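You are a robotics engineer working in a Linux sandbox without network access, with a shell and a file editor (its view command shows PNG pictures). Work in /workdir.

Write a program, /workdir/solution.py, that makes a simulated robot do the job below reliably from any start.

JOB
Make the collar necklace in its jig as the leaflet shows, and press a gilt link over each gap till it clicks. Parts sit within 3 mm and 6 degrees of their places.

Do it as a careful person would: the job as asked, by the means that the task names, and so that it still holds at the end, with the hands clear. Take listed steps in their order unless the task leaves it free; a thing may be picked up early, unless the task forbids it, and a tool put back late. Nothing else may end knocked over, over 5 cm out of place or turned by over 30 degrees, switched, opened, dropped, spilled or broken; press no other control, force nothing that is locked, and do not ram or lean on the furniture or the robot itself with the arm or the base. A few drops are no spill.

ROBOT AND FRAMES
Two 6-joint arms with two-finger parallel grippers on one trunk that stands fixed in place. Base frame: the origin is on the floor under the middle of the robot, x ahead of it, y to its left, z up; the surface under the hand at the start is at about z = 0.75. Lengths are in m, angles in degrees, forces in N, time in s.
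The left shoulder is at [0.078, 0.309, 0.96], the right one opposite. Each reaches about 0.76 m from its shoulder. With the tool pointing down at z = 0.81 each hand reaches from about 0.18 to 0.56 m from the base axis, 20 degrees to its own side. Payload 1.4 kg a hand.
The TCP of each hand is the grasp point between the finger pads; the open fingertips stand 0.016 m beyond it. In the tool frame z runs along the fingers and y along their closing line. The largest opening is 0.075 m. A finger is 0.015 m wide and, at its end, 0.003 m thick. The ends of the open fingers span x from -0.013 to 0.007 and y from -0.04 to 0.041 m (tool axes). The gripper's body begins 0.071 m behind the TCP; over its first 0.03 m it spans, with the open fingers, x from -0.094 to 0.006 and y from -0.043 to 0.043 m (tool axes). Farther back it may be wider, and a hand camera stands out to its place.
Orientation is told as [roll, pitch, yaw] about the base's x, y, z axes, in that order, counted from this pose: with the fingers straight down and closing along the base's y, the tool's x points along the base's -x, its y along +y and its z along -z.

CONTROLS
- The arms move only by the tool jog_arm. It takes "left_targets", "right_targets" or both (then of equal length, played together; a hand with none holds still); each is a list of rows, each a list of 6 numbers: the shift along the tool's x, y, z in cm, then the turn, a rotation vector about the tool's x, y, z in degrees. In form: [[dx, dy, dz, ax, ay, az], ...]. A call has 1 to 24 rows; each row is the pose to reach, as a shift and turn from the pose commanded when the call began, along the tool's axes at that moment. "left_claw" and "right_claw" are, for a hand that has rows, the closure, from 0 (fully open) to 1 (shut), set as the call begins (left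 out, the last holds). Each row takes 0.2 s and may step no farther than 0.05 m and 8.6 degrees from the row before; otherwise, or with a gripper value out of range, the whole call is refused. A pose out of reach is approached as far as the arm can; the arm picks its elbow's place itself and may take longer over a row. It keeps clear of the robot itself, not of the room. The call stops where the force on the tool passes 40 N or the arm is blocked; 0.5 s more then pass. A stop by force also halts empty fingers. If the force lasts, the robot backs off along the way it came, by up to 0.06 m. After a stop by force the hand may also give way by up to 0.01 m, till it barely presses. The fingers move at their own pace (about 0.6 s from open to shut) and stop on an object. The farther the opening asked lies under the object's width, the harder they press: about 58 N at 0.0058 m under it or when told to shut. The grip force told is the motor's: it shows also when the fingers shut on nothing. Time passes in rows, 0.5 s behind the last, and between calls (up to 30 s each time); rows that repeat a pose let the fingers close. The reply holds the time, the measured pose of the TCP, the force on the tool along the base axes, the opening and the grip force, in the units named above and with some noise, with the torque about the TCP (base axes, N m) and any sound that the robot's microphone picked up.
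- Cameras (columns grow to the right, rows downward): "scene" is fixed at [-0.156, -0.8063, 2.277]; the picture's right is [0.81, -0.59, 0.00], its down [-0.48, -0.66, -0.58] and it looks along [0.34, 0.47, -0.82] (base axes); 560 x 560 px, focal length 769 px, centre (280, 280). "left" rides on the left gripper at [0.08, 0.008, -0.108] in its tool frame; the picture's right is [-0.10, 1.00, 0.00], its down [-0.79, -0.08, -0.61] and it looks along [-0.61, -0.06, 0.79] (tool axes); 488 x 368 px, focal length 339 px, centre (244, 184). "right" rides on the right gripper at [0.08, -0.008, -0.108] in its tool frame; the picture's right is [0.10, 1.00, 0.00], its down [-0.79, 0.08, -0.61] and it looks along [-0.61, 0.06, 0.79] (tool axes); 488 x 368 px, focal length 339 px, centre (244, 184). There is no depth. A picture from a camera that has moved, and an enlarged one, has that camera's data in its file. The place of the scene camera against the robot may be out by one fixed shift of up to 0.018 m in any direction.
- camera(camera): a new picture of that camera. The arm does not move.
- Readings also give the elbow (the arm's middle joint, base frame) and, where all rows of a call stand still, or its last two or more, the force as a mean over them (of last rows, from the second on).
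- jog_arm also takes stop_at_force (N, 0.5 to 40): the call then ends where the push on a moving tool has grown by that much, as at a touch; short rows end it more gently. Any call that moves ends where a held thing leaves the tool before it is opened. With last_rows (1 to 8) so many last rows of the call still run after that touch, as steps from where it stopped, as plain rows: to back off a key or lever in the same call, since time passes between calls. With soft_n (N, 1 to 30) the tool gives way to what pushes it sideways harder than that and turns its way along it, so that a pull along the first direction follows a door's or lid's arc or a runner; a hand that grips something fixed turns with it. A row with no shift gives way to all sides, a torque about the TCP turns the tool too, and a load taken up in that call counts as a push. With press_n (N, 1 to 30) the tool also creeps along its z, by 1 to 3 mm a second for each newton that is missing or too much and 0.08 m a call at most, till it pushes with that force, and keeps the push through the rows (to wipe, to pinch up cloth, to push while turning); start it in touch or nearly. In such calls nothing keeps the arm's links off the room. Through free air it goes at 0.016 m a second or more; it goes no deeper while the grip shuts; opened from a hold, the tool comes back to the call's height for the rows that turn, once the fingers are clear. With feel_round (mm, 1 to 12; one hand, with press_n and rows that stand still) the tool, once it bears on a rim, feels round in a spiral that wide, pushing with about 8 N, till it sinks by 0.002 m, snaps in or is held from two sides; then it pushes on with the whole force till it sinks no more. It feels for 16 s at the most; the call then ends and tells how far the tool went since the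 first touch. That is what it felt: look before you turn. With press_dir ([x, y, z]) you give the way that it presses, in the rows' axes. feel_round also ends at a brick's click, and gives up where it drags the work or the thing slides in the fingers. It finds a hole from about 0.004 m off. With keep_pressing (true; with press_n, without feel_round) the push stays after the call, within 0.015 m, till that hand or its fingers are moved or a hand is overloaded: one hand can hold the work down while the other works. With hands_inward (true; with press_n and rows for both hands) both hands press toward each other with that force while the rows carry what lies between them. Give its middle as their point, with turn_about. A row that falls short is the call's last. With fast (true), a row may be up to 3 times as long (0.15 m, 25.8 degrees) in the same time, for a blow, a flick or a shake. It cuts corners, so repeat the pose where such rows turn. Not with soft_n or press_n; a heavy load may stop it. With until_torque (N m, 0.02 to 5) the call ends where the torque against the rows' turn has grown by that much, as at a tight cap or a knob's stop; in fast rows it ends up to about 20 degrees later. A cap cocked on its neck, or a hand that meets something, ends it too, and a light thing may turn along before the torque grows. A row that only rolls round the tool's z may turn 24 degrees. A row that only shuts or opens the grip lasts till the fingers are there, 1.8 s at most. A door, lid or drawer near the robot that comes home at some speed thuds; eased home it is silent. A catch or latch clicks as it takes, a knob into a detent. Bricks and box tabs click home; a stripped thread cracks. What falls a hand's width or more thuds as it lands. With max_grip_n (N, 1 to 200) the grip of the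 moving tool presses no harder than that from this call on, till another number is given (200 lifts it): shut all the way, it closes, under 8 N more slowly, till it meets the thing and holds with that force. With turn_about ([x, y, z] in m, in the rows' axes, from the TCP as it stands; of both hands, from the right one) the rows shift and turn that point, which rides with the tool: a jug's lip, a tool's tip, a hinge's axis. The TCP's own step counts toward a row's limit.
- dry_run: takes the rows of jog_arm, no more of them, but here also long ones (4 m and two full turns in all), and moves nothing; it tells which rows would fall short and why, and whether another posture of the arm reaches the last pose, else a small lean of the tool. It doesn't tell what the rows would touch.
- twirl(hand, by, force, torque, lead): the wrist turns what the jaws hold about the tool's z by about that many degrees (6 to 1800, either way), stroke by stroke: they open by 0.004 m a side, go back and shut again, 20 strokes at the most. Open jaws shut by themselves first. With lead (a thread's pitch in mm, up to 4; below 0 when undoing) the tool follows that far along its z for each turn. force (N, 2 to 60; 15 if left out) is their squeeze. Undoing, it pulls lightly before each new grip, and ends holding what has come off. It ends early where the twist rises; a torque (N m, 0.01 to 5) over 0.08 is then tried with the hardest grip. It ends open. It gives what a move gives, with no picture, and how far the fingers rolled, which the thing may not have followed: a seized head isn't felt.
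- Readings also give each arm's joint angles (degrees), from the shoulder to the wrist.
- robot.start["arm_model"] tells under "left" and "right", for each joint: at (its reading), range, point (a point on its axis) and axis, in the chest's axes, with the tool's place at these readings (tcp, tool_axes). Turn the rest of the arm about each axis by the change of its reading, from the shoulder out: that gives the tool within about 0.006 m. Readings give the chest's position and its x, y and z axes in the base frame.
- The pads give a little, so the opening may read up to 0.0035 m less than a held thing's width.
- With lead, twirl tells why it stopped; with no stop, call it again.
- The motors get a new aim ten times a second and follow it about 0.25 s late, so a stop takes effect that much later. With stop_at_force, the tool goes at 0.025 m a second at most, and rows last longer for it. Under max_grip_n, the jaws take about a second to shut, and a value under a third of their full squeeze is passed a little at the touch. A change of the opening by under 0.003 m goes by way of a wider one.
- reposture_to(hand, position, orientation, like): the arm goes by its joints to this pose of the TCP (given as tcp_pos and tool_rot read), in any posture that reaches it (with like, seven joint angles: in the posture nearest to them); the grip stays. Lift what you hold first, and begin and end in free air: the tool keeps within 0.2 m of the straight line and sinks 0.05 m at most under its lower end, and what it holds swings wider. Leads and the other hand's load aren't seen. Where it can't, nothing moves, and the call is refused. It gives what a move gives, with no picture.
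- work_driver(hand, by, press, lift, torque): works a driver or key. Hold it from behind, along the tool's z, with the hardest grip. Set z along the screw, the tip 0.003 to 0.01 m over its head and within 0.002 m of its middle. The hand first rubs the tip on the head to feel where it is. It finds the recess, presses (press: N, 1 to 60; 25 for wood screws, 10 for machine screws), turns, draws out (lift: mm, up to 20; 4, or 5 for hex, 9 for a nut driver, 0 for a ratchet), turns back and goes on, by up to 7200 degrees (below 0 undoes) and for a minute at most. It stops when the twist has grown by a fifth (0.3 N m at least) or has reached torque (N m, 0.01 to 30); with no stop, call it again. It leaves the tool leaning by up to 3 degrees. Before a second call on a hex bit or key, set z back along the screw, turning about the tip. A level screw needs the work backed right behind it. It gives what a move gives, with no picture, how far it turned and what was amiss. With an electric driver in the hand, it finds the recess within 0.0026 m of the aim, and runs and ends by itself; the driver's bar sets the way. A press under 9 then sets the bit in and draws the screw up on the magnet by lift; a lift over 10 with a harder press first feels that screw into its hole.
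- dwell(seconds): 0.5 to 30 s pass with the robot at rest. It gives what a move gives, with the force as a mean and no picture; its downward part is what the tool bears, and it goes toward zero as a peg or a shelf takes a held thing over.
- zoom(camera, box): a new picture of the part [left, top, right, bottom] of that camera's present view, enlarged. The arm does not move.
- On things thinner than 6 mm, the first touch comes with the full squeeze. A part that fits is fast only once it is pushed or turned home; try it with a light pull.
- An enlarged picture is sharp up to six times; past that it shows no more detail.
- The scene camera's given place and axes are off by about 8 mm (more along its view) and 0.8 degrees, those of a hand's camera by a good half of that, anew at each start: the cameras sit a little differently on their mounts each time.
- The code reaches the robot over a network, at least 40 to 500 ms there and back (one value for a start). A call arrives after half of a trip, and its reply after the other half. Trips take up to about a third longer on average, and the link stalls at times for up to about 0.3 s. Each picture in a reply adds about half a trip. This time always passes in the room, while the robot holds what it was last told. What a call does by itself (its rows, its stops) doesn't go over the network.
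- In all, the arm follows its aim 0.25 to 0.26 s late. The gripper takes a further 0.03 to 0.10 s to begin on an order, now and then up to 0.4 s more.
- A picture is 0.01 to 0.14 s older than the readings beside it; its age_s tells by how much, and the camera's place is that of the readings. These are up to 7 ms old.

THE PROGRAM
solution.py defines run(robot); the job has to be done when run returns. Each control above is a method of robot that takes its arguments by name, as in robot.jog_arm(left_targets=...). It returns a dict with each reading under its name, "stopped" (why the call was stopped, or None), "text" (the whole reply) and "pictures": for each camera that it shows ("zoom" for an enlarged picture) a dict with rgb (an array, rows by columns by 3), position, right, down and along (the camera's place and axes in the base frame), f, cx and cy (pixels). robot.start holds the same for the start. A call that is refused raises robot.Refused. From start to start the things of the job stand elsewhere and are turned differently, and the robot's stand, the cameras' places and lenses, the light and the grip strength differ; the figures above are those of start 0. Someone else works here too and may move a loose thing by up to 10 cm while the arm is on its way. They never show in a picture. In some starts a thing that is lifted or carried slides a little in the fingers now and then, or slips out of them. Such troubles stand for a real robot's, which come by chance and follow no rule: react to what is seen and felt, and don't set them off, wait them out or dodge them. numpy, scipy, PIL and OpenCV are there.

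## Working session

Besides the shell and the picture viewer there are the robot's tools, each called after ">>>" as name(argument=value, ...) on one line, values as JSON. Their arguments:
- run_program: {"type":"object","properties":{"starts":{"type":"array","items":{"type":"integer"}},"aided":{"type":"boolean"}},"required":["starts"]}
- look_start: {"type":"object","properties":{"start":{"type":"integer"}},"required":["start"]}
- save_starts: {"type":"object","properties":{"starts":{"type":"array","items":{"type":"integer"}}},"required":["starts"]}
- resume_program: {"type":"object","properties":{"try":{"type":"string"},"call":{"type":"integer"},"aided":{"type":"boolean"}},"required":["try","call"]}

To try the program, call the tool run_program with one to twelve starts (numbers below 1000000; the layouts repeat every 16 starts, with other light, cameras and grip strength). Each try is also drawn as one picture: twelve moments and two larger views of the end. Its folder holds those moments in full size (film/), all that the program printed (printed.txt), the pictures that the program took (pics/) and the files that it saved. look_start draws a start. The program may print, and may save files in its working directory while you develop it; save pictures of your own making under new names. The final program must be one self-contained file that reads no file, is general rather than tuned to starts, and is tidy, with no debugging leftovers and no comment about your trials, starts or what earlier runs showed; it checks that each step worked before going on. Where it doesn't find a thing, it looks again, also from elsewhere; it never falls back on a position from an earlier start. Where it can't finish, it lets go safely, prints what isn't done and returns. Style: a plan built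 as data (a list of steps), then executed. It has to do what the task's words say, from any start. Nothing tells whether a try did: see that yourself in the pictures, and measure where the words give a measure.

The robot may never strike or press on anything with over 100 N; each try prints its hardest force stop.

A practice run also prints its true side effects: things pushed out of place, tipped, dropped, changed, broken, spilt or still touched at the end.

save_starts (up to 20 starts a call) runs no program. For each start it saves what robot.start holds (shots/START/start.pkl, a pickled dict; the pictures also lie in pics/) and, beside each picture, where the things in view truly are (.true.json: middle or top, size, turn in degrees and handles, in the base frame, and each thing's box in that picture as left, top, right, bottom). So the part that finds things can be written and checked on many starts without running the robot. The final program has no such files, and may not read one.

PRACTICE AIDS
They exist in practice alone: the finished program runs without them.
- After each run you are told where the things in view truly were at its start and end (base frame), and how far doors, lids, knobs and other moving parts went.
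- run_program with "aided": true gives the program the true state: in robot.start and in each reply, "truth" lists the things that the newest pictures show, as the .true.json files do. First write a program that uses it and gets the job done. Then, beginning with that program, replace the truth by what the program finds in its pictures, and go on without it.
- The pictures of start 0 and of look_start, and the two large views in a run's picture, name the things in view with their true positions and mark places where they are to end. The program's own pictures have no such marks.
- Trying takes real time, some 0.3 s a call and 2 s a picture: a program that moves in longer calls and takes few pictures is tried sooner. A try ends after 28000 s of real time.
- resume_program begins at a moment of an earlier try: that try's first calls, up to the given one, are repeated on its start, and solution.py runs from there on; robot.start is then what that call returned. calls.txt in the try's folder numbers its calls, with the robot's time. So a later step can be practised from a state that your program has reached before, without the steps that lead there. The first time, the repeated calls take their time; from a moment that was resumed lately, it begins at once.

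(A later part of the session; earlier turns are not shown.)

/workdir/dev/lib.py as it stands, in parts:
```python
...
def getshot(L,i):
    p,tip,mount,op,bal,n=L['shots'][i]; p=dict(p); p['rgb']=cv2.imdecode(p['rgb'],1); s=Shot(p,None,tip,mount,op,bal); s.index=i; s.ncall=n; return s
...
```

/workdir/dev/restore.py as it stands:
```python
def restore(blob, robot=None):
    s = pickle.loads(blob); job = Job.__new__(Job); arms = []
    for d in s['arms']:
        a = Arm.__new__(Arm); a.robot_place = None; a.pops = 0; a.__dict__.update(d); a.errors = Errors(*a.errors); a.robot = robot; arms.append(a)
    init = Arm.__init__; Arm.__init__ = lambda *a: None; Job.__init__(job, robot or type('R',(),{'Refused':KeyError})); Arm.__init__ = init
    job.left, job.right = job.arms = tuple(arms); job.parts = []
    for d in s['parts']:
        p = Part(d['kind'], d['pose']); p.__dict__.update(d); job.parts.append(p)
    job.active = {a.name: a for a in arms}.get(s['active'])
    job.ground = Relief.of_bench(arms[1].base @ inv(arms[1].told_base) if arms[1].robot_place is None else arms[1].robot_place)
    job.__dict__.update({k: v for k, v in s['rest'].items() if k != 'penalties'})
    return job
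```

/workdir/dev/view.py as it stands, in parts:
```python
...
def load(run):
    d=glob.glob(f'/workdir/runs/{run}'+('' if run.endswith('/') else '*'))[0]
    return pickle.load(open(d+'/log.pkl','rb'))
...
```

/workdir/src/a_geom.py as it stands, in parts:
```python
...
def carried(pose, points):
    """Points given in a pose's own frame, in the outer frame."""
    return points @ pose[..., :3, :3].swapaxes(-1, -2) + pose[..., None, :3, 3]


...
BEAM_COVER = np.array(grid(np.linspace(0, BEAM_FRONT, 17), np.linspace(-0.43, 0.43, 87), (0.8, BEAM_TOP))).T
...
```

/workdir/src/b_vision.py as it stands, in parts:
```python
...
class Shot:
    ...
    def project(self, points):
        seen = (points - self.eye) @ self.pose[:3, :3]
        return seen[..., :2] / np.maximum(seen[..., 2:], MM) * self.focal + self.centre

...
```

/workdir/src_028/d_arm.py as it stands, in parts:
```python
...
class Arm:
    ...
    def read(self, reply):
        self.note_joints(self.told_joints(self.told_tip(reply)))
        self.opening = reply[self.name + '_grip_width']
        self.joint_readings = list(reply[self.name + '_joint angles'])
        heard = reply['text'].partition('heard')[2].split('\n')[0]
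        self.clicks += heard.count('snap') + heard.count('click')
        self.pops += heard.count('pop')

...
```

>>> run_program(starts=[51,82,73,67,68,70,72,74,75,78], aided=true)

```text
start 51: the program ran to its end; ended at 1666 s after 809 calls; force stops 0; side effects: none; picture: runs/029_start51/film.png
truly, at the start (base frame, m): centre plaque middle [0.466, -0.39, 0.76], turned 156.0 degrees; painted plaque middle [0.383, 0.381, 0.761], turned -73.0 degrees; painted plaque middle [0.612, 0.203, 0.763], turned -90.0 degrees; painted plaque middle [0.405, 0.282, 0.763], turned 42.0 degrees; painted plaque middle [0.331, 0.214, 0.762], turned -87.0 degrees; painted plaque middle [0.417, 0.192, 0.763], turned 21.0 degrees; painted plaque middle [0.535, 0.21, 0.763], turned 152.0 degrees; painted plaque middle [0.476, 0.3, 0.763], turned -104.0 degrees; painted plaque middle [0.588, 0.292, 0.763], turned 94.0 degrees; gilt link middle [0.601, -0.18, 0.768], turned -70.0 degrees; gilt link middle [0.693, -0.214, 0.758], turned 50.0 degrees; gilt link middle [0.692, -0.338, 0.758], turned -160.0 degrees; gilt link middle [0.491, -0.246, 0.768], turned 54.0 degrees; gilt link middle [0.519, -0.18, 0.766], turned 58.0 degrees; gilt link middle [0.431, -0.163, 0.766], turned -13.0 degrees; gilt link middle [0.391, -0.317, 0.766], turned 34.0 degrees
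truly, at the end (base frame, m): centre plaque middle [0.421, 0.001, 0.775], turned 90.0 degrees; painted plaque middle [0.452, 0.052, 0.775], turned 50.0 degrees; painted plaque middle [0.498, -0.077, 0.775], turned 170.0 degrees; painted plaque middle [0.552, 0.069, 0.775], turned -30.0 degrees; painted plaque middle [0.586, -0.026, 0.775], turned -110.0 degrees; painted plaque middle [0.586, 0.028, 0.775], turned -70.0 degrees; painted plaque middle [0.551, -0.068, 0.775], turned -150.0 degrees; painted plaque middle [0.498, 0.079, 0.775], turned 9.0 degrees; painted plaque middle [0.452, -0.049, 0.775], turned 130.0 degrees; gilt link middle [0.57, 0.05, 0.783], turned -29.0 degrees; gilt link middle [0.474, -0.065, 0.783], turned 170.0 degrees; gilt link middle [0.525, -0.074, 0.783], turned -150.0 degrees; gilt link middle [0.588, 0.001, 0.783], turned 110.0 degrees; gilt link middle [0.441, -0.025, 0.783], turned -50.0 degrees; gilt link middle [0.44, 0.027, 0.783], turned -90.0 degrees; gilt link middle [0.525, 0.075, 0.783], turned -170.0 degrees
lay white 180: the part is no longer where it was
Done: nine plaques lie in their pockets and nine links have clicked.

start 82: the program ran to its end; ended at 1765 s after 892 calls; force stops 0; side effects: none; picture: runs/029_start82/film.png
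truly, at the start (base frame, m): centre plaque middle [0.258, -0.36, 0.763], turned 1.0 degrees; painted plaque middle [0.238, 0.262, 0.763], turned -155.0 degrees; painted plaque middle [0.447, 0.09, 0.763], turned 90.0 degrees; painted plaque middle [0.281, 0.178, 0.763], turned 157.0 degrees; painted plaque middle [0.392, 0.177, 0.763], turned -138.0 degrees; painted plaque middle [0.311, 0.09, 0.763], turned 90.0 degrees; painted plaque middle [0.394, 0.279, 0.762], turned -35.0 degrees; painted plaque middle [0.487, 0.247, 0.763], turned -112.0 degrees; gilt link middle [0.515, -0.355, 0.758], turned -46.0 degrees; gilt link middle [0.46, -0.459, 0.766], turned -75.0 degrees; gilt link middle [0.412, -0.367, 0.766], turned -90.0 degrees; gilt link middle [0.313, -0.499, 0.758], turned 124.0 degrees; gilt link middle [0.392, -0.454, 0.766], turned -162.0 degrees; gilt link middle [0.241, -0.424, 0.766], turned 41.0 degrees; gilt link middle [0.272, -0.273, 0.766], turned 10.0 degrees; gilt link middle [0.352, -0.284, 0.766], turned -110.0 degrees
truly, at the end (base frame, m): centre plaque middle [0.271, -0.1, 0.775], turned 90.0 degrees; painted plaque middle [0.301, -0.15, 0.775], turned 130.0 degrees; painted plaque middle [0.348, -0.022, 0.775], turned 10.0 degrees; painted plaque middle [0.401, -0.169, 0.775], turned -150.0 degrees; painted plaque middle [0.436, -0.127, 0.775], turned -110.0 degrees; painted plaque middle [0.436, -0.073, 0.775], turned -70.0 degrees; painted plaque middle [0.401, -0.031, 0.775], turned -30.0 degrees; painted plaque middle [0.348, -0.178, 0.775], turned 170.0 degrees; painted plaque middle [0.301, -0.049, 0.775], turned 50.0 degrees; gilt link middle [0.438, -0.1, 0.783], turned -70.0 degrees; gilt link middle [0.323, -0.034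, 0.783], turned 50.0 degrees; gilt link middle [0.42, -0.149, 0.783], turned -109.0 degrees; gilt link middle [0.324, -0.166, 0.783], turned 170.0 degrees; gilt link middle [0.375, -0.025, 0.783], turned 10.0 degrees; gilt link middle [0.29, -0.074, 0.783], turned 90.0 degrees; gilt link middle [0.375, -0.175, 0.783], turned -150.0 degrees
lay yellow -20: something keeps the fingers from the part
Done: nine plaques lie in their pockets and nine links have clicked.

start 73: the program ran to its end; ended at 1262 s after 691 calls; force stops 0; side effects: none; picture: runs/029_start73/film.png
truly, at the start (base frame, m): centre plaque middle [0.21, -0.346, 0.763], turned -91.0 degrees; painted plaque middle [0.28, 0.331, 0.761], turned -90.0 degrees; painted plaque middle [0.447, 0.14, 0.763], turned 90.0 degrees; painted plaque middle [0.367, 0.328, 0.762], turned -102.0 degrees; painted plaque middle [0.214, 0.284, 0.763], turned -148.0 degrees; painted plaque middle [0.187, 0.153, 0.763], turned -111.0 degrees; painted plaque middle [0.384, 0.167, 0.763], turned -60.0 degrees; painted plaque middle [0.243, 0.14, 0.763], turned 90.0 degrees; painted plaque middle [0.48, 0.334, 0.76], turned 171.0 degrees; gilt link middle [0.41, -0.238, 0.766], turned 101.0 degrees; gilt link middle [0.464, -0.411, 0.766], turned -177.0 degrees; gilt link middle [0.518, -0.384, 0.758], turned -129.0 degrees; gilt link middle [0.313, -0.437, 0.758], turned 81.0 degrees; gilt link middle [0.275, -0.218, 0.766], turned -80.0 degrees; gilt link middle [0.283, -0.386, 0.766], turned -71.0 degrees; gilt link middle [0.212, -0.184, 0.766], turned -90.0 degrees
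truly, at the end (base frame, m): centre plaque middle [0.27, -0.05, 0.775], turned 90.0 degrees; painted plaque middle [0.301, 0.001, 0.775], turned 50.0 degrees; painted plaque middle [0.348, 0.028, 0.775], turned 10.0 degrees; painted plaque middle [0.401, -0.118, 0.775], turned -150.0 degrees; painted plaque middle [0.435, -0.077, 0.775], turned -111.0 degrees; painted plaque middle [0.435, -0.023, 0.775], turned -70.0 degrees; painted plaque middle [0.401, 0.019, 0.775], turned -30.0 degrees; painted plaque middle [0.347, -0.127, 0.775], turned 170.0 degrees; painted plaque middle [0.301, -0.1, 0.775], turned 130.0 degrees; gilt link middle [0.323, 0.016, 0.783], turned -131.0 degrees; gilt link middle [0.289, -0.024, 0.783], turned -90.0 degrees; gilt link middle [0.419, -0.001, 0.783], turned 150.0 degrees; gilt link middle [0.419, -0.098, 0.783], turned -110.0 degrees; gilt link middle [0.437, -0.05, 0.783], turned -70.0 degrees; gilt link middle [0.323, -0.115, 0.783], turned -10.0 degrees; gilt link middle [0.29, -0.075, 0.783], turned 130.0 degrees
Done: nine plaques lie in their pockets and nine links have clicked.

start 67: the program ran to its end; ended at 1548 s after 806 calls; force stops 0; side effects: none; picture: runs/029_start67/film.png
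truly, at the start (base frame, m): centre plaque middle [0.466, -0.39, 0.76], turned 156.0 degrees; painted plaque middle [0.383, 0.381, 0.761], turned -73.0 degrees; painted plaque middle [0.612, 0.203, 0.763], turned -90.0 degrees; painted plaque middle [0.405, 0.282, 0.763], turned 42.0 degrees; painted plaque middle [0.331, 0.214, 0.762], turned -87.0 degrees; painted plaque middle [0.417, 0.192, 0.763], turned 21.0 degrees; painted plaque middle [0.535, 0.21, 0.763], turned 152.0 degrees; painted plaque middle [0.476, 0.3, 0.763], turned -104.0 degrees; painted plaque middle [0.588, 0.292, 0.763], turned 94.0 degrees; gilt link middle [0.601, -0.18, 0.768], turned -70.0 degrees; gilt link middle [0.693, -0.214, 0.758], turned 50.0 degrees; gilt link middle [0.692, -0.338, 0.758], turned -160.0 degrees; gilt link middle [0.491, -0.246, 0.768], turned 54.0 degrees; gilt link middle [0.519, -0.18, 0.766], turned 58.0 degrees; gilt link middle [0.431, -0.163, 0.766], turned -13.0 degrees; gilt link middle [0.391, -0.317, 0.766], turned 34.0 degrees
truly, at the end (base frame, m): centre plaque middle [0.422, 0.0, 0.775], turned 90.0 degrees; painted plaque middle [0.451, 0.051, 0.775], turned 50.0 degrees; painted plaque middle [0.499, -0.077, 0.775], turned 170.0 degrees; painted plaque middle [0.551, 0.069, 0.775], turned -30.0 degrees; painted plaque middle [0.586, -0.026, 0.775], turned -110.0 degrees; painted plaque middle [0.586, 0.027, 0.775], turned -70.0 degrees; painted plaque middle [0.552, -0.068, 0.775], turned -150.0 degrees; painted plaque middle [0.499, 0.078, 0.775], turned 10.0 degrees; painted plaque middle [0.452, -0.05, 0.775], turned 129.0 degrees; gilt link middle [0.526, 0.075, 0.783], turned 10.0 degrees; gilt link middle [0.475, -0.065, 0.783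], turned 170.0 degrees; gilt link middle [0.525, -0.074, 0.783], turned -150.0 degrees; gilt link middle [0.588, 0.0, 0.783], turned 110.0 degrees; gilt link middle [0.441, -0.026, 0.783], turned -49.0 degrees; gilt link middle [0.57, 0.049, 0.783], turned -30.0 degrees; gilt link middle [0.441, 0.026, 0.783], turned 90.0 degrees
lay white 180: the part is no longer where it was
Done: nine plaques lie in their pockets and nine links have clicked.

start 68: the program ran to its end; ended at 1859 s after 881 calls; force stops 0; side effects: none; picture: runs/029_start68/film.png
truly, at the start (base frame, m): centre plaque middle [0.305, -0.32, 0.763], turned -106.0 degrees; painted plaque middle [0.359, 0.278, 0.762], turned 89.0 degrees; painted plaque middle [0.547, 0.09, 0.763], turned 90.0 degrees; painted plaque middle [0.291, 0.08, 0.763], turned -6.0 degrees; painted plaque middle [0.479, 0.09, 0.763], turned 90.0 degrees; painted plaque middle [0.298, 0.166, 0.763], turned 173.0 degrees; painted plaque middle [0.392, 0.177, 0.763], turned -27.0 degrees; painted plaque middle [0.48, 0.276, 0.762], turned -37.0 degrees; painted plaque middle [0.547, 0.19, 0.763], turned 90.0 degrees; gilt link middle [0.629, -0.445, 0.758], turned 7.0 degrees; gilt link middle [0.496, -0.502, 0.758], turned 104.0 degrees; gilt link middle [0.311, -0.408, 0.766], turned 170.0 degrees; gilt link middle [0.37, -0.418, 0.766], turned -153.0 degrees; gilt link middle [0.434, -0.499, 0.758], turned -75.0 degrees; gilt link middle [0.305, -0.147, 0.766], turned 2.0 degrees; gilt link middle [0.471, -0.466, 0.766], turned 9.0 degrees
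truly, at the end (base frame, m): centre plaque middle [0.371, -0.099, 0.775], turned 90.0 degrees; painted plaque middle [0.401, -0.048, 0.775], turned 50.0 degrees; painted plaque middle [0.447, -0.177, 0.775], turned 169.0 degrees; painted plaque middle [0.5, -0.168, 0.775], turned -151.0 degrees; painted plaque middle [0.536, -0.073, 0.775], turned -70.0 degrees; painted plaque middle [0.535, -0.127, 0.775], turned -110.0 degrees; painted plaque middle [0.502, -0.031, 0.775], turned -31.0 degrees; painted plaque middle [0.448, -0.022, 0.775], turned 9.0 degrees; painted plaque middle [0.401, -0.15, 0.775], turned 130.0 degrees; gilt link middle [0.39, -0.125, 0.783], turned 129.0 degrees; gilt link middle [0.519, -0.149, 0.783], turned 69.0 degrees; gilt link middle [0.474, -0.174, 0.783], turned 30.0 degrees; gilt link middle [0.52, -0.051, 0.783], turned 149.0 degrees; gilt link middle [0.475, -0.025, 0.783], turned 9.0 degrees; gilt link middle [0.423, -0.165, 0.783], turned 169.0 degrees; gilt link middle [0.39, -0.073, 0.783], turned -90.0 degrees
join link -160: the part is no longer where it was
join link -160: the part is not seen in the fingers
Done: nine plaques lie in their pockets and nine links have clicked.

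start 70: the program ran to its end; ended at 1593 s after 767 calls; force stops 0; side effects: none; picture: runs/029_start70/film.png
truly, at the start (base frame, m): centre plaque middle [0.258, -0.284, 0.763], turned 147.0 degrees; painted plaque middle [0.351, 0.352, 0.763], turned 75.0 degrees; painted plaque middle [0.534, 0.284, 0.763], turned -96.0 degrees; painted plaque middle [0.448, 0.383, 0.76], turned 161.0 degrees; painted plaque middle [0.429, 0.19, 0.763], turned 90.0 degrees; painted plaque middle [0.446, 0.305, 0.763], turned -66.0 degrees; painted plaque middle [0.367, 0.274, 0.763], turned -30.0 degrees; painted plaque middle [0.264, 0.377, 0.761], turned 173.0 degrees; painted plaque middle [0.531, 0.362, 0.763], turned 96.0 degrees; gilt link middle [0.501, -0.18, 0.768], turned -70.0 degrees; gilt link middle [0.495, -0.293, 0.768], turned 75.0 degrees; gilt link middle [0.581, -0.299, 0.758], turned -31.0 degrees; gilt link middle [0.307, -0.209, 0.766], turned 143.0 degrees; gilt link middle [0.427, -0.34, 0.766], turned -107.0 degrees; gilt link middle [0.388, -0.357, 0.766], turned 91.0 degrees; gilt link middle [0.333, -0.35, 0.766], turned -114.0 degrees
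truly, at the end (base frame, m): centre plaque middle [0.321, 0.001, 0.775], turned 90.0 degrees; painted plaque middle [0.352, 0.052, 0.775], turned 50.0 degrees; painted plaque middle [0.399, 0.079, 0.775], turned 10.0 degrees; painted plaque middle [0.451, -0.068, 0.775], turned -150.0 degrees; painted plaque middle [0.486, -0.027, 0.775], turned -111.0 degrees; painted plaque middle [0.486, 0.027, 0.775], turned -69.0 degrees; painted plaque middle [0.452, 0.069, 0.775], turned -31.0 degrees; painted plaque middle [0.398, -0.077, 0.775], turned 169.0 degrees; painted plaque middle [0.351, -0.05, 0.775], turned 130.0 degrees; gilt link middle [0.34, 0.027, 0.783], turned -90.0 degrees; gilt link middle [0.374, 0.067, 0.783], turned -129.0 degrees; gilt link middle [0.34, -0.025, 0.783], turned 130.0 degrees; gilt link middle [0.47, -0.049, 0.783], turned 70.0 degrees; gilt link middle [0.425, -0.074, 0.783], turned 30.0 degrees; gilt link middle [0.47, 0.049, 0.783], turned 150.0 degrees; gilt link middle [0.488, 0.0, 0.783], turned -70.0 degrees
Done: nine plaques lie in their pockets and nine links have clicked.

start 72: the program ran to its end; ended at 1643 s after 734 calls; force stops 0; side effects: none; picture: runs/029_start72/film.png
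truly, at the start (base frame, m): centre plaque middle [0.297, -0.185, 0.763], turned 16.0 degrees; painted plaque middle [0.432, 0.409, 0.763], turned -180.0 degrees; painted plaque middle [0.55, 0.312, 0.763], turned -1.0 degrees; painted plaque middle [0.288, 0.361, 0.763], turned -9.0 degrees; painted plaque middle [0.509, 0.246, 0.763], turned -57.0 degrees; painted plaque middle [0.313, 0.276, 0.763], turned -132.0 degrees; painted plaque middle [0.43, 0.315, 0.763], turned -103.0 degrees; painted plaque middle [0.51, 0.43, 0.762], turned -61.0 degrees; painted plaque middle [0.576, 0.385, 0.763], turned -84.0 degrees; gilt link middle [0.563, -0.314, 0.766], turned 12.0 degrees; gilt link middle [0.626, -0.16, 0.758], turned -177.0 degrees; gilt link middle [0.606, -0.281, 0.764], turned -144.0 degrees; gilt link middle [0.34, -0.258, 0.766], turned 29.0 degrees; gilt link middle [0.502, -0.357, 0.758], turned -115.0 degrees; gilt link middle [0.377, -0.197, 0.766], turned -137.0 degrees; gilt link middle [0.331, -0.339, 0.758], turned -175.0 degrees
truly, at the end (base frame, m): centre plaque middle [0.372, 0.051, 0.775], turned 90.0 degrees; painted plaque middle [0.402, 0.101, 0.775], turned 50.0 degrees; painted plaque middle [0.448, 0.128, 0.775], turned 10.0 degrees; painted plaque middle [0.502, 0.119, 0.775], turned -31.0 degrees; painted plaque middle [0.537, 0.078, 0.775], turned -70.0 degrees; painted plaque middle [0.536, 0.024, 0.775], turned -110.0 degrees; painted plaque middle [0.502, -0.018, 0.775], turned -150.0 degrees; painted plaque middle [0.448, -0.027, 0.775], turned 170.0 degrees; painted plaque middle [0.402, 0.0, 0.775], turned 129.0 degrees; gilt link middle [0.538, 0.051, 0.783], turned -70.0 degrees; gilt link middle [0.52, 0.002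, 0.783], turned -111.0 degrees; gilt link middle [0.475, -0.024, 0.783], turned -151.0 degrees; gilt link middle [0.391, 0.077, 0.783], turned -90.0 degrees; gilt link middle [0.424, -0.015, 0.783], turned 170.0 degrees; gilt link middle [0.52, 0.1, 0.783], turned -29.0 degrees; gilt link middle [0.391, 0.025, 0.783], turned -51.0 degrees
Done: nine plaques lie in their pockets and nine links have clicked.

start 74: the program ran to its end; ended at 1287 s after 656 calls; force stops 0; side effects: none; picture: runs/029_start74/film.png
truly, at the start (base frame, m): centre plaque middle [0.267, -0.244, 0.763], turned 115.0 degrees; painted plaque middle [0.366, 0.381, 0.761], turned 100.0 degrees; painted plaque middle [0.497, 0.228, 0.763], turned -154.0 degrees; painted plaque middle [0.277, 0.377, 0.762], turned 82.0 degrees; painted plaque middle [0.258, 0.294, 0.763], turned 146.0 degrees; painted plaque middle [0.402, 0.306, 0.763], turned 3.0 degrees; painted plaque middle [0.241, 0.206, 0.763], turned 84.0 degrees; painted plaque middle [0.241, 0.11, 0.763], turned -2.0 degrees; painted plaque middle [0.5, 0.328, 0.763], turned 159.0 degrees; gilt link middle [0.563, -0.318, 0.758], turned 99.0 degrees; gilt link middle [0.577, -0.218, 0.758], turned -25.0 degrees; gilt link middle [0.484, -0.396, 0.758], turned 139.0 degrees; gilt link middle [0.404, -0.217, 0.766], turned 68.0 degrees; gilt link middle [0.27, -0.154, 0.766], turned -158.0 degrees; gilt link middle [0.26, -0.082, 0.766], turned 82.0 degrees; gilt link middle [0.381, -0.18, 0.768], turned -70.0 degrees
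truly, at the end (base frame, m): centre plaque middle [0.321, 0.001, 0.775], turned 89.0 degrees; painted plaque middle [0.351, -0.049, 0.775], turned 130.0 degrees; painted plaque middle [0.398, -0.077, 0.775], turned 170.0 degrees; painted plaque middle [0.452, 0.069, 0.775], turned -30.0 degrees; painted plaque middle [0.486, -0.026, 0.775], turned -110.0 degrees; painted plaque middle [0.486, 0.028, 0.775], turned -70.0 degrees; painted plaque middle [0.451, -0.068, 0.775], turned -150.0 degrees; painted plaque middle [0.399, 0.079, 0.775], turned 10.0 degrees; painted plaque middle [0.352, 0.052, 0.775], turned 50.0 degrees; gilt link middle [0.374, 0.067, 0.783], turned -129.0 degrees; gilt link middle [0.374, -0.065, 0.783], turned -10.0 degrees; gilt link middle [0.341, 0.027, 0.783], turned 89.0 degrees; gilt link middle [0.341, -0.024, 0.783], turned -50.0 degrees; gilt link middle [0.47, 0.05, 0.783], turned 150.0 degrees; gilt link middle [0.425, -0.074, 0.783], turned -151.0 degrees; gilt link middle [0.488, 0.001, 0.783], turned -71.0 degrees
lay red 140: the part is no longer where it was
Done: nine plaques lie in their pockets and nine links have clicked.

start 75: the program ran to its end; ended at 2011 s after 962 calls; force stops 0; side effects: none; picture: runs/029_start75/film.png
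truly, at the start (base frame, m): centre plaque middle [0.347, -0.136, 0.763], turned 164.0 degrees; painted plaque middle [0.389, 0.417, 0.763], turned 82.0 degrees; painted plaque middle [0.597, 0.24, 0.763], turned 90.0 degrees; painted plaque middle [0.337, 0.127, 0.763], turned -54.0 degrees; painted plaque middle [0.385, 0.318, 0.763], turned 70.0 degrees; painted plaque middle [0.566, 0.414, 0.763], turned 26.0 degrees; painted plaque middle [0.49, 0.334, 0.763], turned 33.0 degrees; painted plaque middle [0.339, 0.218, 0.763], turned 67.0 degrees; painted plaque middle [0.597, 0.34, 0.763], turned 90.0 degrees; gilt link middle [0.623, -0.223, 0.767], turned 14.0 degrees; gilt link middle [0.589, -0.295, 0.764], turned -46.0 degrees; gilt link middle [0.669, -0.182, 0.758], turned -3.0 degrees; gilt link middle [0.498, -0.304, 0.766], turned 80.0 degrees; gilt link middle [0.322, 0.045, 0.758], turned 111.0 degrees; gilt link middle [0.57, -0.351, 0.758], turned -131.0 degrees; gilt link middle [0.52, -0.106, 0.766], turned -91.0 degrees
truly, at the end (base frame, m): centre plaque middle [0.421, 0.051, 0.775], turned 89.0 degrees; painted plaque middle [0.452, 0.102, 0.775], turned 50.0 degrees; painted plaque middle [0.498, -0.027, 0.775], turned 170.0 degrees; painted plaque middle [0.552, 0.119, 0.775], turned -30.0 degrees; painted plaque middle [0.587, 0.024, 0.775], turned -110.0 degrees; painted plaque middle [0.586, 0.078, 0.775], turned -70.0 degrees; painted plaque middle [0.552, -0.017, 0.775], turned -150.0 degrees; painted plaque middle [0.499, 0.129, 0.775], turned 10.0 degrees; painted plaque middle [0.452, 0.0, 0.775], turned 130.0 degrees; gilt link middle [0.571, 0.002, 0.783], turned 70.0 degrees; gilt link middle [0.474, -0.015, 0.783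], turned 170.0 degrees; gilt link middle [0.571, 0.1, 0.783], turned 151.0 degrees; gilt link middle [0.474, 0.117, 0.783], turned 50.0 degrees; gilt link middle [0.441, 0.076, 0.783], turned 89.0 degrees; gilt link middle [0.525, -0.024, 0.783], turned -150.0 degrees; gilt link middle [0.526, 0.126, 0.783], turned 11.0 degrees
join link 0: the part has slid too far in the fingers
Done: nine plaques lie in their pockets and nine links have clicked.

start 78: the program ran to its end; ended at 2010 s after 918 calls; force stops 0; side effects: none; picture: runs/029_start78/film.png
truly, at the start (base frame, m): centre plaque middle [0.421, -0.253, 0.763], turned 99.0 degrees; painted plaque middle [0.422, 0.128, 0.763], turned 129.0 degrees; painted plaque middle [0.597, 0.14, 0.763], turned 90.0 degrees; painted plaque middle [0.477, 0.339, 0.755], turned -2.0 degrees; painted plaque middle [0.524, 0.126, 0.763], turned 15.0 degrees; painted plaque middle [0.393, 0.247, 0.763], turned 88.0 degrees; painted plaque middle [0.331, 0.094, 0.762], turned 92.0 degrees; painted plaque middle [0.341, 0.292, 0.763], turned -89.0 degrees; painted plaque middle [0.628, 0.231, 0.763], turned -3.0 degrees; gilt link middle [0.687, -0.286, 0.758], turned -136.0 degrees; gilt link middle [0.608, -0.206, 0.768], turned -23.0 degrees; gilt link middle [0.638, -0.404, 0.766], turned 59.0 degrees; gilt link middle [0.541, -0.23, 0.768], turned -70.0 degrees; gilt link middle [0.451, -0.356, 0.766], turned 60.0 degrees; gilt link middle [0.318, -0.21, 0.758], turned -135.0 degrees; gilt link middle [0.566, -0.377, 0.766], turned -175.0 degrees
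truly, at the end (base frame, m): centre plaque middle [0.423, -0.048, 0.775], turned 90.0 degrees; painted plaque middle [0.453, 0.002, 0.775], turned 50.0 degrees; painted plaque middle [0.5, -0.126, 0.775], turned 170.0 degrees; painted plaque middle [0.553, -0.117, 0.775], turned -150.0 degrees; painted plaque middle [0.588, -0.021, 0.775], turned -70.0 degrees; painted plaque middle [0.588, -0.075, 0.775], turned -110.0 degrees; painted plaque middle [0.553, 0.02, 0.775], turned -30.0 degrees; painted plaque middle [0.5, 0.029, 0.775], turned 10.0 degrees; painted plaque middle [0.453, -0.099, 0.775], turned 129.0 degrees; gilt link middle [0.443, -0.074, 0.783], turned 129.0 degrees; gilt link middle [0.527, 0.027, 0.783], turned 9.0 degrees; gilt link middle [0.589, -0.048, 0.783], turned 109.0 degrees; gilt link middle [0.476, 0.017, 0.783], turned 51.0 degrees; gilt link middle [0.572, 0.001, 0.783], turned 150.0 degrees; gilt link middle [0.527, -0.123, 0.783], turned -150.0 degrees; gilt link middle [0.572, -0.097, 0.783], turned -111.0 degrees
lay green -100: the part does not sit in its place
Done: nine plaques lie in their pockets and nine links have clicked.
```

```bash
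cd /workdir; cp -r src src_029; for r in 68 75 78 82; do echo == $r; grep -B9 -A9 "SETBACK" runs/029_start$r/notes.txt | cut -c1-175; done
```

```text
== 68
[760/205] MOVE link -160 from [ 8. -303. 763.] up -0.00 cost 10.2 right g581 w29+14 p-50>10 via [ -34. -245. 774.] up 0.87
[763/206] hover [-3.3 0.1 0.6 0. -0. 0.2] share 0.89/59 at [ 4.6 -302.5 763.7] tilt 90 err [-0.5 -0.2 -0.3] yaw 0.8 truetilt 90
[765/206] at grasp [-0.7 -0.1 -0.5 -0. 0.1 0. ]
[766/206] gripped 28.1 [-1. 0. -0.9 -0. 0.2 0.1]
[768/207] hold [ 0.4 -0.1 0.6 -0. 0.6 0. ] share 0.92/37 at [ 5.3 -303. 796.2] tilt 90 err [-0.7 -0.6 0.2] yaw 0.9 truetilt 90
[770/208] hold [ 0.3 -0.1 0.9 0.1 1.4 -0. ] share 0.99/38 at [ -32.9 -245.7 806.1] tilt 29 err [ 0. -0.7 0.6] yaw 0.3 truetilt 31
[779/210] examine link [ -34. -245. 774.] share 0.87/126 at [ -51.1 -246.7 763.4] tilt 180 err [ 0.9 -0.7 1.4] yaw 0.0 truetilt 180
[779/210] MOVE link -160 from [ -51. -247. 763.] up -1.00 cost 16.3 right g676 w29+14 p-45>23 via [-135. -110. 765.] up -0.37
[782/211] hover [0. 0. 0. 0. 0. 0.] share 0.00/0 at [ -51.1 -246.7 763.4] tilt 180 err [ 0.9 -0.7 1.4] yaw 0.0 truetilt 180
[782/211] SETBACK join link -160 the part is no longer where it was 
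[788/214] spots link [[58, -51, -245], [18, 92, -17], [16, 82, -43], [9, 30, -169]]
[792/216] examine link [ -52. -246. 768.] share 0.84/129 at [ -50. -247. 762.1] tilt 171 err [ 1.3 -0.8 0.1] yaw -0.5 truetilt 180
[792/216] MOVE link -160 from [ -50. -247. 762.] up -0.99 cost 20.6 right g684 w29+14 p-49>28 via [-135. -110. 765.] up -0.37
[795/217] hover [ 0.1 -0.1 0.8 0.1 -0. -1.4] share 0.76/74 at [ -49.9 -247.1 762.9] tilt 171 err [ 1.4 -1. 0.8] yaw -1.9 truetilt 180
[798/217] at grasp [-0.1 0.5 0.2 0.1 0. 0.1]
[799/217] gripped 28.1 [-0.1 0.1 0.1 0.2 0.1 0.2]
[801/218] hold [ 1.7 -0.1 1.5 -0.3 1.5 0.6] share 0.87/58 at [ -51.1 -245.5 790.9] tilt 172 err [ 0.3 -0.4 -2.2] yaw 0.8 truetilt 179
[803/219] hold [ 1.2 -0. 0.6 -0.2 -0.3 0.4] share 0.92/55 at [-133.8 -110.4 796.4] tilt 113 err [-1. -0.6 -0.1] yaw -2.2 truetilt 104
[817/221] examine link [-135. -110. 765.] share 0.93/145 at [-133.5 -111.8 764.3] tilt 90 err [-0.5 -1.3 0.3] yaw 0.0 truetilt 90
[817/221] MOVE link -160 from [-133. -112. 764.] up -0.00 cost 6.4 right g124 w29+14 p30>-60 final
[820/222] hover [ 0. -0.6 -0.3 -0. -0. 0.1] share 0.92/67 at [-133.5 -112.3 764. ] tilt 90 err [-0.5 -1.8 0. ] yaw 0.1 truetilt 90
[822/222] at grasp [-0.1 0.6 -0. -0.1 0.1 0.2]
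[823/222] gripped 28.1 [-0. 0.7 -0.4 -0. 0. 0.2]
[825/223] hold [ 0.5 0.2 0.2 -0. 0.1 -0. ] share 0.94/55 at [-134.4 -113.8 796.4] tilt 90 err [-0.4 -2.3 0.4] yaw 1.0 truetilt 90
[828/224] hold [0. 0. 0. 0. 0. 0.] share 0.00/0 at [-70.7 -27.2 818.2] tilt 0 err [-1.7 -2.2 -0.8] yaw -0.2 truetilt 0
[828/224] SETBACK join link -160 the part is not seen in the fingers 
[831/225] hold [ 0.5 0.2 0.2 -0.2 0.1 0.2] share 0.95/55 at [-134.9 -113.8 796.4] tilt 90 err [-1. -1.4 0.4] yaw 0.1 truetilt 90
[841/227] examine link [-133. -112. 764.] share 0.96/147 at [-133.2 -112.2 763.1] tilt 90 err [ 0.7 -1.7 -0.9] yaw -0.2 truetilt 90
[841/227] MOVE link -160 from [-133. -112. 763.] up 0.00 cost 8.7 right g106 w29+14 p15>-55 via [ -27. -305. 775.] up 0.94
[844/228] hover [-0.5 0.4 -0.8 0.1 0. -0.7] share 0.89/78 at [-133.7 -111.8 762.3] tilt 90 err [ 0.2 -1.3 -1.7] yaw -0.9 truetilt 90
[846/228] at grasp [ 0.4 -0.2 0.4 0. -0. 0.3]
[847/228] gripped 28.1 [ 0.1 -0.3 0.5 0. 0. 0.3]
[849/229] hold [ 0.8 0.2 -0.1 0. 2.5 0. ] share 0.93/54 at [-134.2 -112.4 794.6] tilt 92 err [-0.3 -0.9 -1.3] yaw -0.9 truetilt 90
[851/230] hold [ 1. -0. -0.2 0.1 2.4 -0.3] share 0.98/54 at [ -26. -304.1 808.2] tilt 22 err [ 0.5 -0.1 -1.5] yaw -0.3 truetilt 20
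[863/232] examine link [ -27. -305. 775.] share 0.86/125 at [ -29.1 -306.5 772.3] tilt 0 err [ 0.9 -0.5 0.3] yaw 0.5 truetilt 0
== 75
[684/186] gripped 28.2 [-0.3 0.5 0.1 -0. 0.1 -0. ]
[686/187] hold [ 0.3 -0.2 0.3 -0. -0.4 0. ] share 0.91/53 at [-124. -409.3 789.9] tilt 90 err [-186.4 -6.2 31.9] yaw 8.1 truetilt 180
[688/188] hold [ 0.5 -0.1 0.4 -0. 0.7 -0. ] share 0.84/53 at [ -28.6 -305.8 806. ] tilt 11 err [-107.4 39.2 38.1] yaw -24.6 truetilt 90
[697/190] examine link [ -28. -305. 775.] share 0.96/114 at [ -29.5 -305.5 770.8] tilt 11 err [-108.3 39.5 2.9] yaw -24.1 truetilt 90
[697/190] MOVE link 0 from [ -30. -306. 771.] up 0.98 cost 3.2 right g499 w29+14 p-34>-45 final
[700/191] hover [ 0. -0.3 1.2 -0. -0.1 0.1] share 0.86/56 at [ -29.5 -305.8 772. ] tilt 11 err [-108.2 39.2 4.1] yaw -24.1 truetilt 90
[704/191] at grasp [0.3 0.3 0.2 0.1 0. 0. ]
[705/191] gripped 28.2 [ 0.3 0.2 0.1 0.1 0. -0. ]
[707/192] hold [ 1.1 -0.2 -0.4 0.1 -15.2 -0.1] share 0.97/56 at [ -32.3 -306.4 802.3] tilt 4 err [-110.1 38.6 34.3] yaw -23.7 truetilt 90
[707/192] SETBACK join link 0 the part has slid too far in the fingers 
[710/193] hold [ 0.1 -0. -0.1 0. 0.1 0.1] share 0.96/56 at [ -33. -306.4 802.8] tilt 4 err [-110.7 38.6 34.8] yaw -23.8 truetilt 90
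[719/195] examine link [ -29. -306. 772.] share 0.97/122 at [ -29.4 -306.1 772.2] tilt 0 err [-107.4 38.9 4.2] yaw -23.8 truetilt 90
[719/195] MOVE link 0 from [ -29. -306. 772.] up 1.00 cost 4.8 right g496 w29+14 p-45>-45 final
[722/196] hover [-0.7 -0.4 0.1 0. -0.1 -0.8] share 0.96/55 at [ -30.1 -306.5 772.3] tilt 0 err [-108.1 38.5 4.3] yaw -24.6 truetilt 90
[724/196] at grasp [-0.8 0.4 -0.6 0. -0.1 0.2]
[725/196] gripped 28.2 [-1.3 0.4 -0.8 0. -0. 0.2]
[727/197] hold [ 0.6 -0.1 1.2 0.1 2.1 -0. ] share 0.83/57 at [ -29.9 -306.6 802.7] tilt 2 err [-108.1 38.4 34.7] yaw -25.0 truetilt 90
[730/198] hold [ 0.8 -0.2 1.4 0.2 2.8 -0.2] share 0.87/57 at [ 75.4 -0.4 817.3] tilt 1 err [ 15.4 -50.4 30.3] yaw -41.0 truetilt 0
[730/198] jig [ 0.5 1.1 -0.2 0.1 -0.2 -0.4] 254 274
== 78
[351/115] hold [-0.7 0. -2.5 -0.3 -0.3 -0.7] share 0.95/99 at [ 3. 0.6 812.8] tilt 1 err [ 2. -0.4 -2.2] yaw 0.3 truetilt 1
[354/116] hold [-0.9 -0. -1.9 0.1 -1. -0.7] share 0.93/100 at [-14.3 -80.6 806.9] tilt 6 err [ 2.7 -0.6 -2.1] yaw 0.9 truetilt 6
[354/116] jig [ 1.6 -0.6 -0.2 0. -0.1 0.1] 103 111
[356/116] over [-0.2 -0.7 -0.8 -0.1 -0.1 0.1]
[357/116] down [-0.5 -1.1 -1.9 -0.2 0.2 0. ]
[358/116] push [ 1.9 2.1 0.4 0.7 -0.2 -0.1]
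[365/118] jig [ 2. -0. -0.8 0.1 0.1 0.2] 81 115
[365/118] jig [ 1.7 0.3 -0.2 -0.1 -0. 0.2] 391 466
[365/118] SEAT [-0.2 -2. 2.4 -4.1 2.7 -1.5] share 1.00/231 at [-13.1 -75.5 777.8] tilt 5 err [-1.1 0.5 -0.2] yaw -0.6 truetilt 5
[365/118] SETBACK lay green -100 the part does not sit in its place 
[365/118] MOVE green -100 from [-13. -75. 778.] up 1.00 cost 0.9 right g38 w34+14 p-8>-5 final
[368/119] hover [ 1.7 0.3 -1.1 0. 0.1 0.3] share 0.93/148 at [-11.5 -75.2 776.7] tilt 5 err [ 0.5 0.8 -1.3] yaw -0.3 truetilt 5
[375/119] at grasp [-0.1 -0.1 -0.4 0.1 -0. 0.2]
[376/119] gripped 33.0 [-0. -0.5 0.9 -0.1 0. 0. ]
[378/120] hold [-0.5 -0.1 -0.2 -0.4 -0.2 -0.4] share 0.92/104 at [-13.1 -77.3 805.3] tilt 5 err [ 0.9 0.7 -0.7] yaw 0.3 truetilt 5
[381/121] hold [-0.5 -0.2 -0.2 0.1 -0.2 0.1] share 0.80/106 at [-14.6 -79.8 806.6] tilt 6 err [ 1.4 0.2 -1.4] yaw -0.6 truetilt 6
[381/121] jig [ 1.6 -0.1 -0.4 0. 0. 0.2] 114 124
[385/121] over [-0.7 0.2 0.3 0.1 -0. -0. ]
[386/121] down [-0.5 -0.1 -1.2 0.1 -0.1 0. ]
== 82
[420/134] down [ 0.5 -0.1 0.5 -0.1 -0. 0. ]
[421/134] push [-1. -0.3 0.5 -0.2 0.2 0.1]
[428/136] jig [ 1.1 -0.2 -0.9 0.1 -0. -0.3] 178 226
[428/136] jig [ 0.5 -0. -0.7 -0.1 0. 0.1] 156 194
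[428/136] SEAT [-0. -0.3 0.6 0.1 0.6 0.3] share 1.00/230 at [ 73.7 26.8 776. ] tilt 1 err [-0.3 0.8 1. ] yaw 0.3 truetilt 0
[428/136] STEP lay yellow -20 cpu 102
[428/136] MOVE yellow -20 from [ 29. 277. 764.] up 1.00 cost 2.2 right g34 w34+14 p-25>-25 final
[431/137] hover [ 1.7 -0.1 0.1 0.1 -0.1 -0.2] share 1.00/148 at [ 31.1 277.2 763.9] tilt 0 err [0.1 0.2 0.9] yaw 0.1 truetilt 0
[440/137] at grasp [-1.9 -3.1 -5. -0.5 0.4 -0.1]
[440/137] SETBACK lay yellow -20 something keeps the fingers from the part 
[452/141] spots yellow [[56, 34, 280]]
[456/143] examine yellow [ 34. 280. 768.] share 1.00/338 at [ 30.3 277.1 763.9] tilt 0 err [-0.7 0.1 0.9] yaw 0.2 truetilt 0
[456/143] MOVE yellow -20 from [ 30. 277. 764.] up 1.00 cost 3.3 right g32 w34+14 p-35>-35 final
[461/144] hover [ 0.1 -0.2 -0.6 0. -0.1 -0. ] share 1.00/149 at [ 30.4 277. 763.3] tilt 0 err [-0.6 -0. 0.3] yaw 0.2 truetilt 0
[467/144] at grasp [ 0.3 -0.4 -0.6 -0.1 -0.1 -0.1]
[468/144] gripped 33.1 [-0.4 -0.8 -1.4 -0.3 -0. -0.1]
[470/145] hold [-0.1 -0.1 0.1 0.2 -0.3 -0.4] share 0.96/93 at [ 30.6 276.1 792.2] tilt 0 err [0.6 1.1 0.2] yaw 0.4 truetilt 1
[473/146] hold [-0.1 -0.2 0.4 -0.1 -0.5 -0.2] share 0.86/96 at [ 76.3 -28.7 807.2] tilt 5 err [ 0.3 1.3 -0.8] yaw 0.2 truetilt 6
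[473/146] jig [-0.7 -0.8 -0.1 0. 0.1 0.1] 283 300
```

View /workdir/runs/029_start78/film.png

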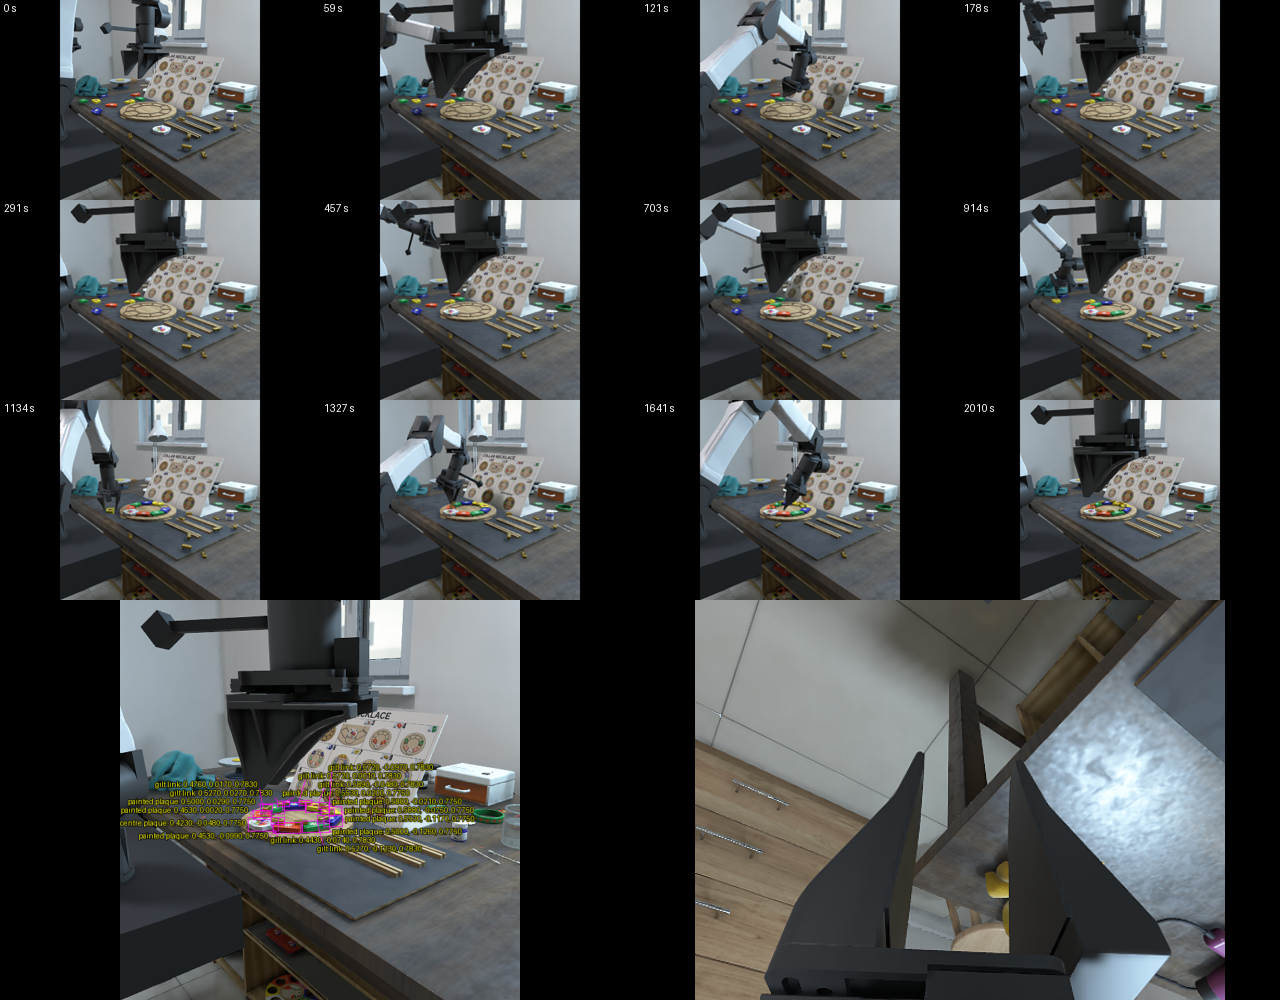

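```bash
cd /workdir/dev && cat > t92.py <<'E'
exec(open('/workdir/dev/lib.py').read())
L=load('029_start68/'); job=restore(L['states'][1][2])
for i in (210,223):
    s=getshot(L,i); beam=carried(job.right.robot_place,BEAM_COVER); ahead=abs(s.project(beam)).max(1)<5*s.focal
    print(i,ahead.sum(),carried(inv(s.pose),beam[ahead])[:,2])
L=load('029_start82/')
for i in range(422,442):
    n,k,r=L['calls'][i]; h='left'
    T=k.get(h+'_targets'); print(i+1,n,[a for a in k if 'targets' in a],len(T or []),np.array(T[-1]) if T else '',r.get(h+'_tcp_pos'),r.get(h+'_wrist_force'),[l for l in r['text'].split('\n') if not l.startswith(('clock','left_','right_','chest','truth','stop'))][:3] if n!='zoom' else '')
E
python3 t92.py | cut -c1-330
```

```text
210 6 [-0.27 -0.26 -0.25 -0.24 -0.23 -0.22]
223 42 [-0.14 -0.13 -0.13 -0.12  0.14  0.14 -0.11  0.12  0.13  0.13  0.13  0.14  0.13  0.14  0.14  0.15  0.14  0.15 -0.1   0.11  0.11  0.12  0.12  0.12  0.12  0.13  0.12  0.13  0.13  0.14  0.13  0.14  0.14
  0.14  0.14  0.15  0.14  0.15  0.15  0.16  0.15  0.16]
423 jog_arm ['right_targets'] 0  [0.1651, 0.4816, 0.9942] [0.1, 1.0, 0.0] ["right joints allow a turn about the tool's z of: [20.0, -220.0]"]
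424 jog_arm ['right_targets'] 0  [0.1651, 0.4815, 0.9942] [0.9, 0.2, 0.5] ["right joints allow a turn about the tool's z of: [20.0, -220.0]"]
425 jog_arm ['right_targets'] 0  [0.1652, 0.4815, 0.9942] [-0.1, 0.6, 0.2] ["right joints allow a turn about the tool's z of: [40.0, -200.0]"]
426 zoom [] 0  None None 
427 jog_arm ['right_targets'] 0  [0.1651, 0.4815, 0.9942] [0.4, -0.9, -0.1] ["right joints allow a turn about the tool's z of: [120.0, -110.0]"]
428 zoom [] 0  None None 
429 reposture_to [] 0  [0.1651, 0.4815, 0.9942] [0.7, 0.3, -0.6] []
430 jog_arm ['right_targets'] 0  [0.1651, 0.4815, 0.9942] [0.8, 0.5, 0.8] ["right joints allow a turn about the tool's z of: [110.0, -130.0]"]
431 zoom [] 0  None None 
432 jog_arm ['right_targets'] 0  [0.1651, 0.4815, 0.9942] [-0.6, 0.2, -0.3] ["right joints allow a turn about the tool's z of: [110.0, -130.0]"]
433 jog_arm ['right_targets'] 0  [0.1651, 0.4815, 0.9942] [1.2, 0.6, 0.1] ["right joints allow a turn about the tool's z of: [110.0, -130.0]"]
434 jog_arm ['right_targets'] 0  [0.1651, 0.4815, 0.9942] [0.5, 0.8, 0.5] ["right joints allow a turn about the tool's z of: [110.0, -130.0]"]
435 jog_arm ['right_targets'] 0  [0.1651, 0.4815, 0.9942] [0.0, 0.3, 0.1] ["right joints allow a turn about the tool's z of: [110.0, -130.0]"]
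436 jog_arm ['right_targets'] 0  [0.1651, 0.4815, 0.9942] [0.5, 0.3, -0.6] ["right joints allow a turn about the tool's z of: [110.0, -130.0]"]
437 jog_arm ['right_targets'] 0  [0.1651, 0.4815, 0.9942] [1.1, 0.9, -0.1] ["right joints allow a turn about the tool's z of: [110.0, -130.0]"]
438 jog_arm ['right_targets'] 0  [0.1651, 0.4815, 0.9942] [-0.5, 0.0, 0.2] ["right joints allow a turn about the tool's z of: [110.0, -130.0]"]
439 jog_arm ['right_targets'] 0  [0.1652, 0.4818, 0.9938] [0.5, 0.8, -0.6] ["right joints allow a turn about the tool's z of: [110.0, -130.0]"]
440 jog_arm ['right_targets'] 0  [0.1652, 0.4818, 0.9938] [0.1, 0.0, 0.2] ["right joints allow a turn about the tool's z of: [110.0, -130.0]"]
441 jog_arm ['right_targets'] 0  [0.1652, 0.4818, 0.9939] [-0.1, 0.1, 1.0] ["right joints allow a turn about the tool's z of: [110.0, -130.0]"]
442 jog_arm ['right_targets'] 0  [0.1652, 0.4817, 0.9939] [0.1, -0.1, -0.8] ["right joints allow a turn about the tool's z of: [120.0, -120.0]"]
```

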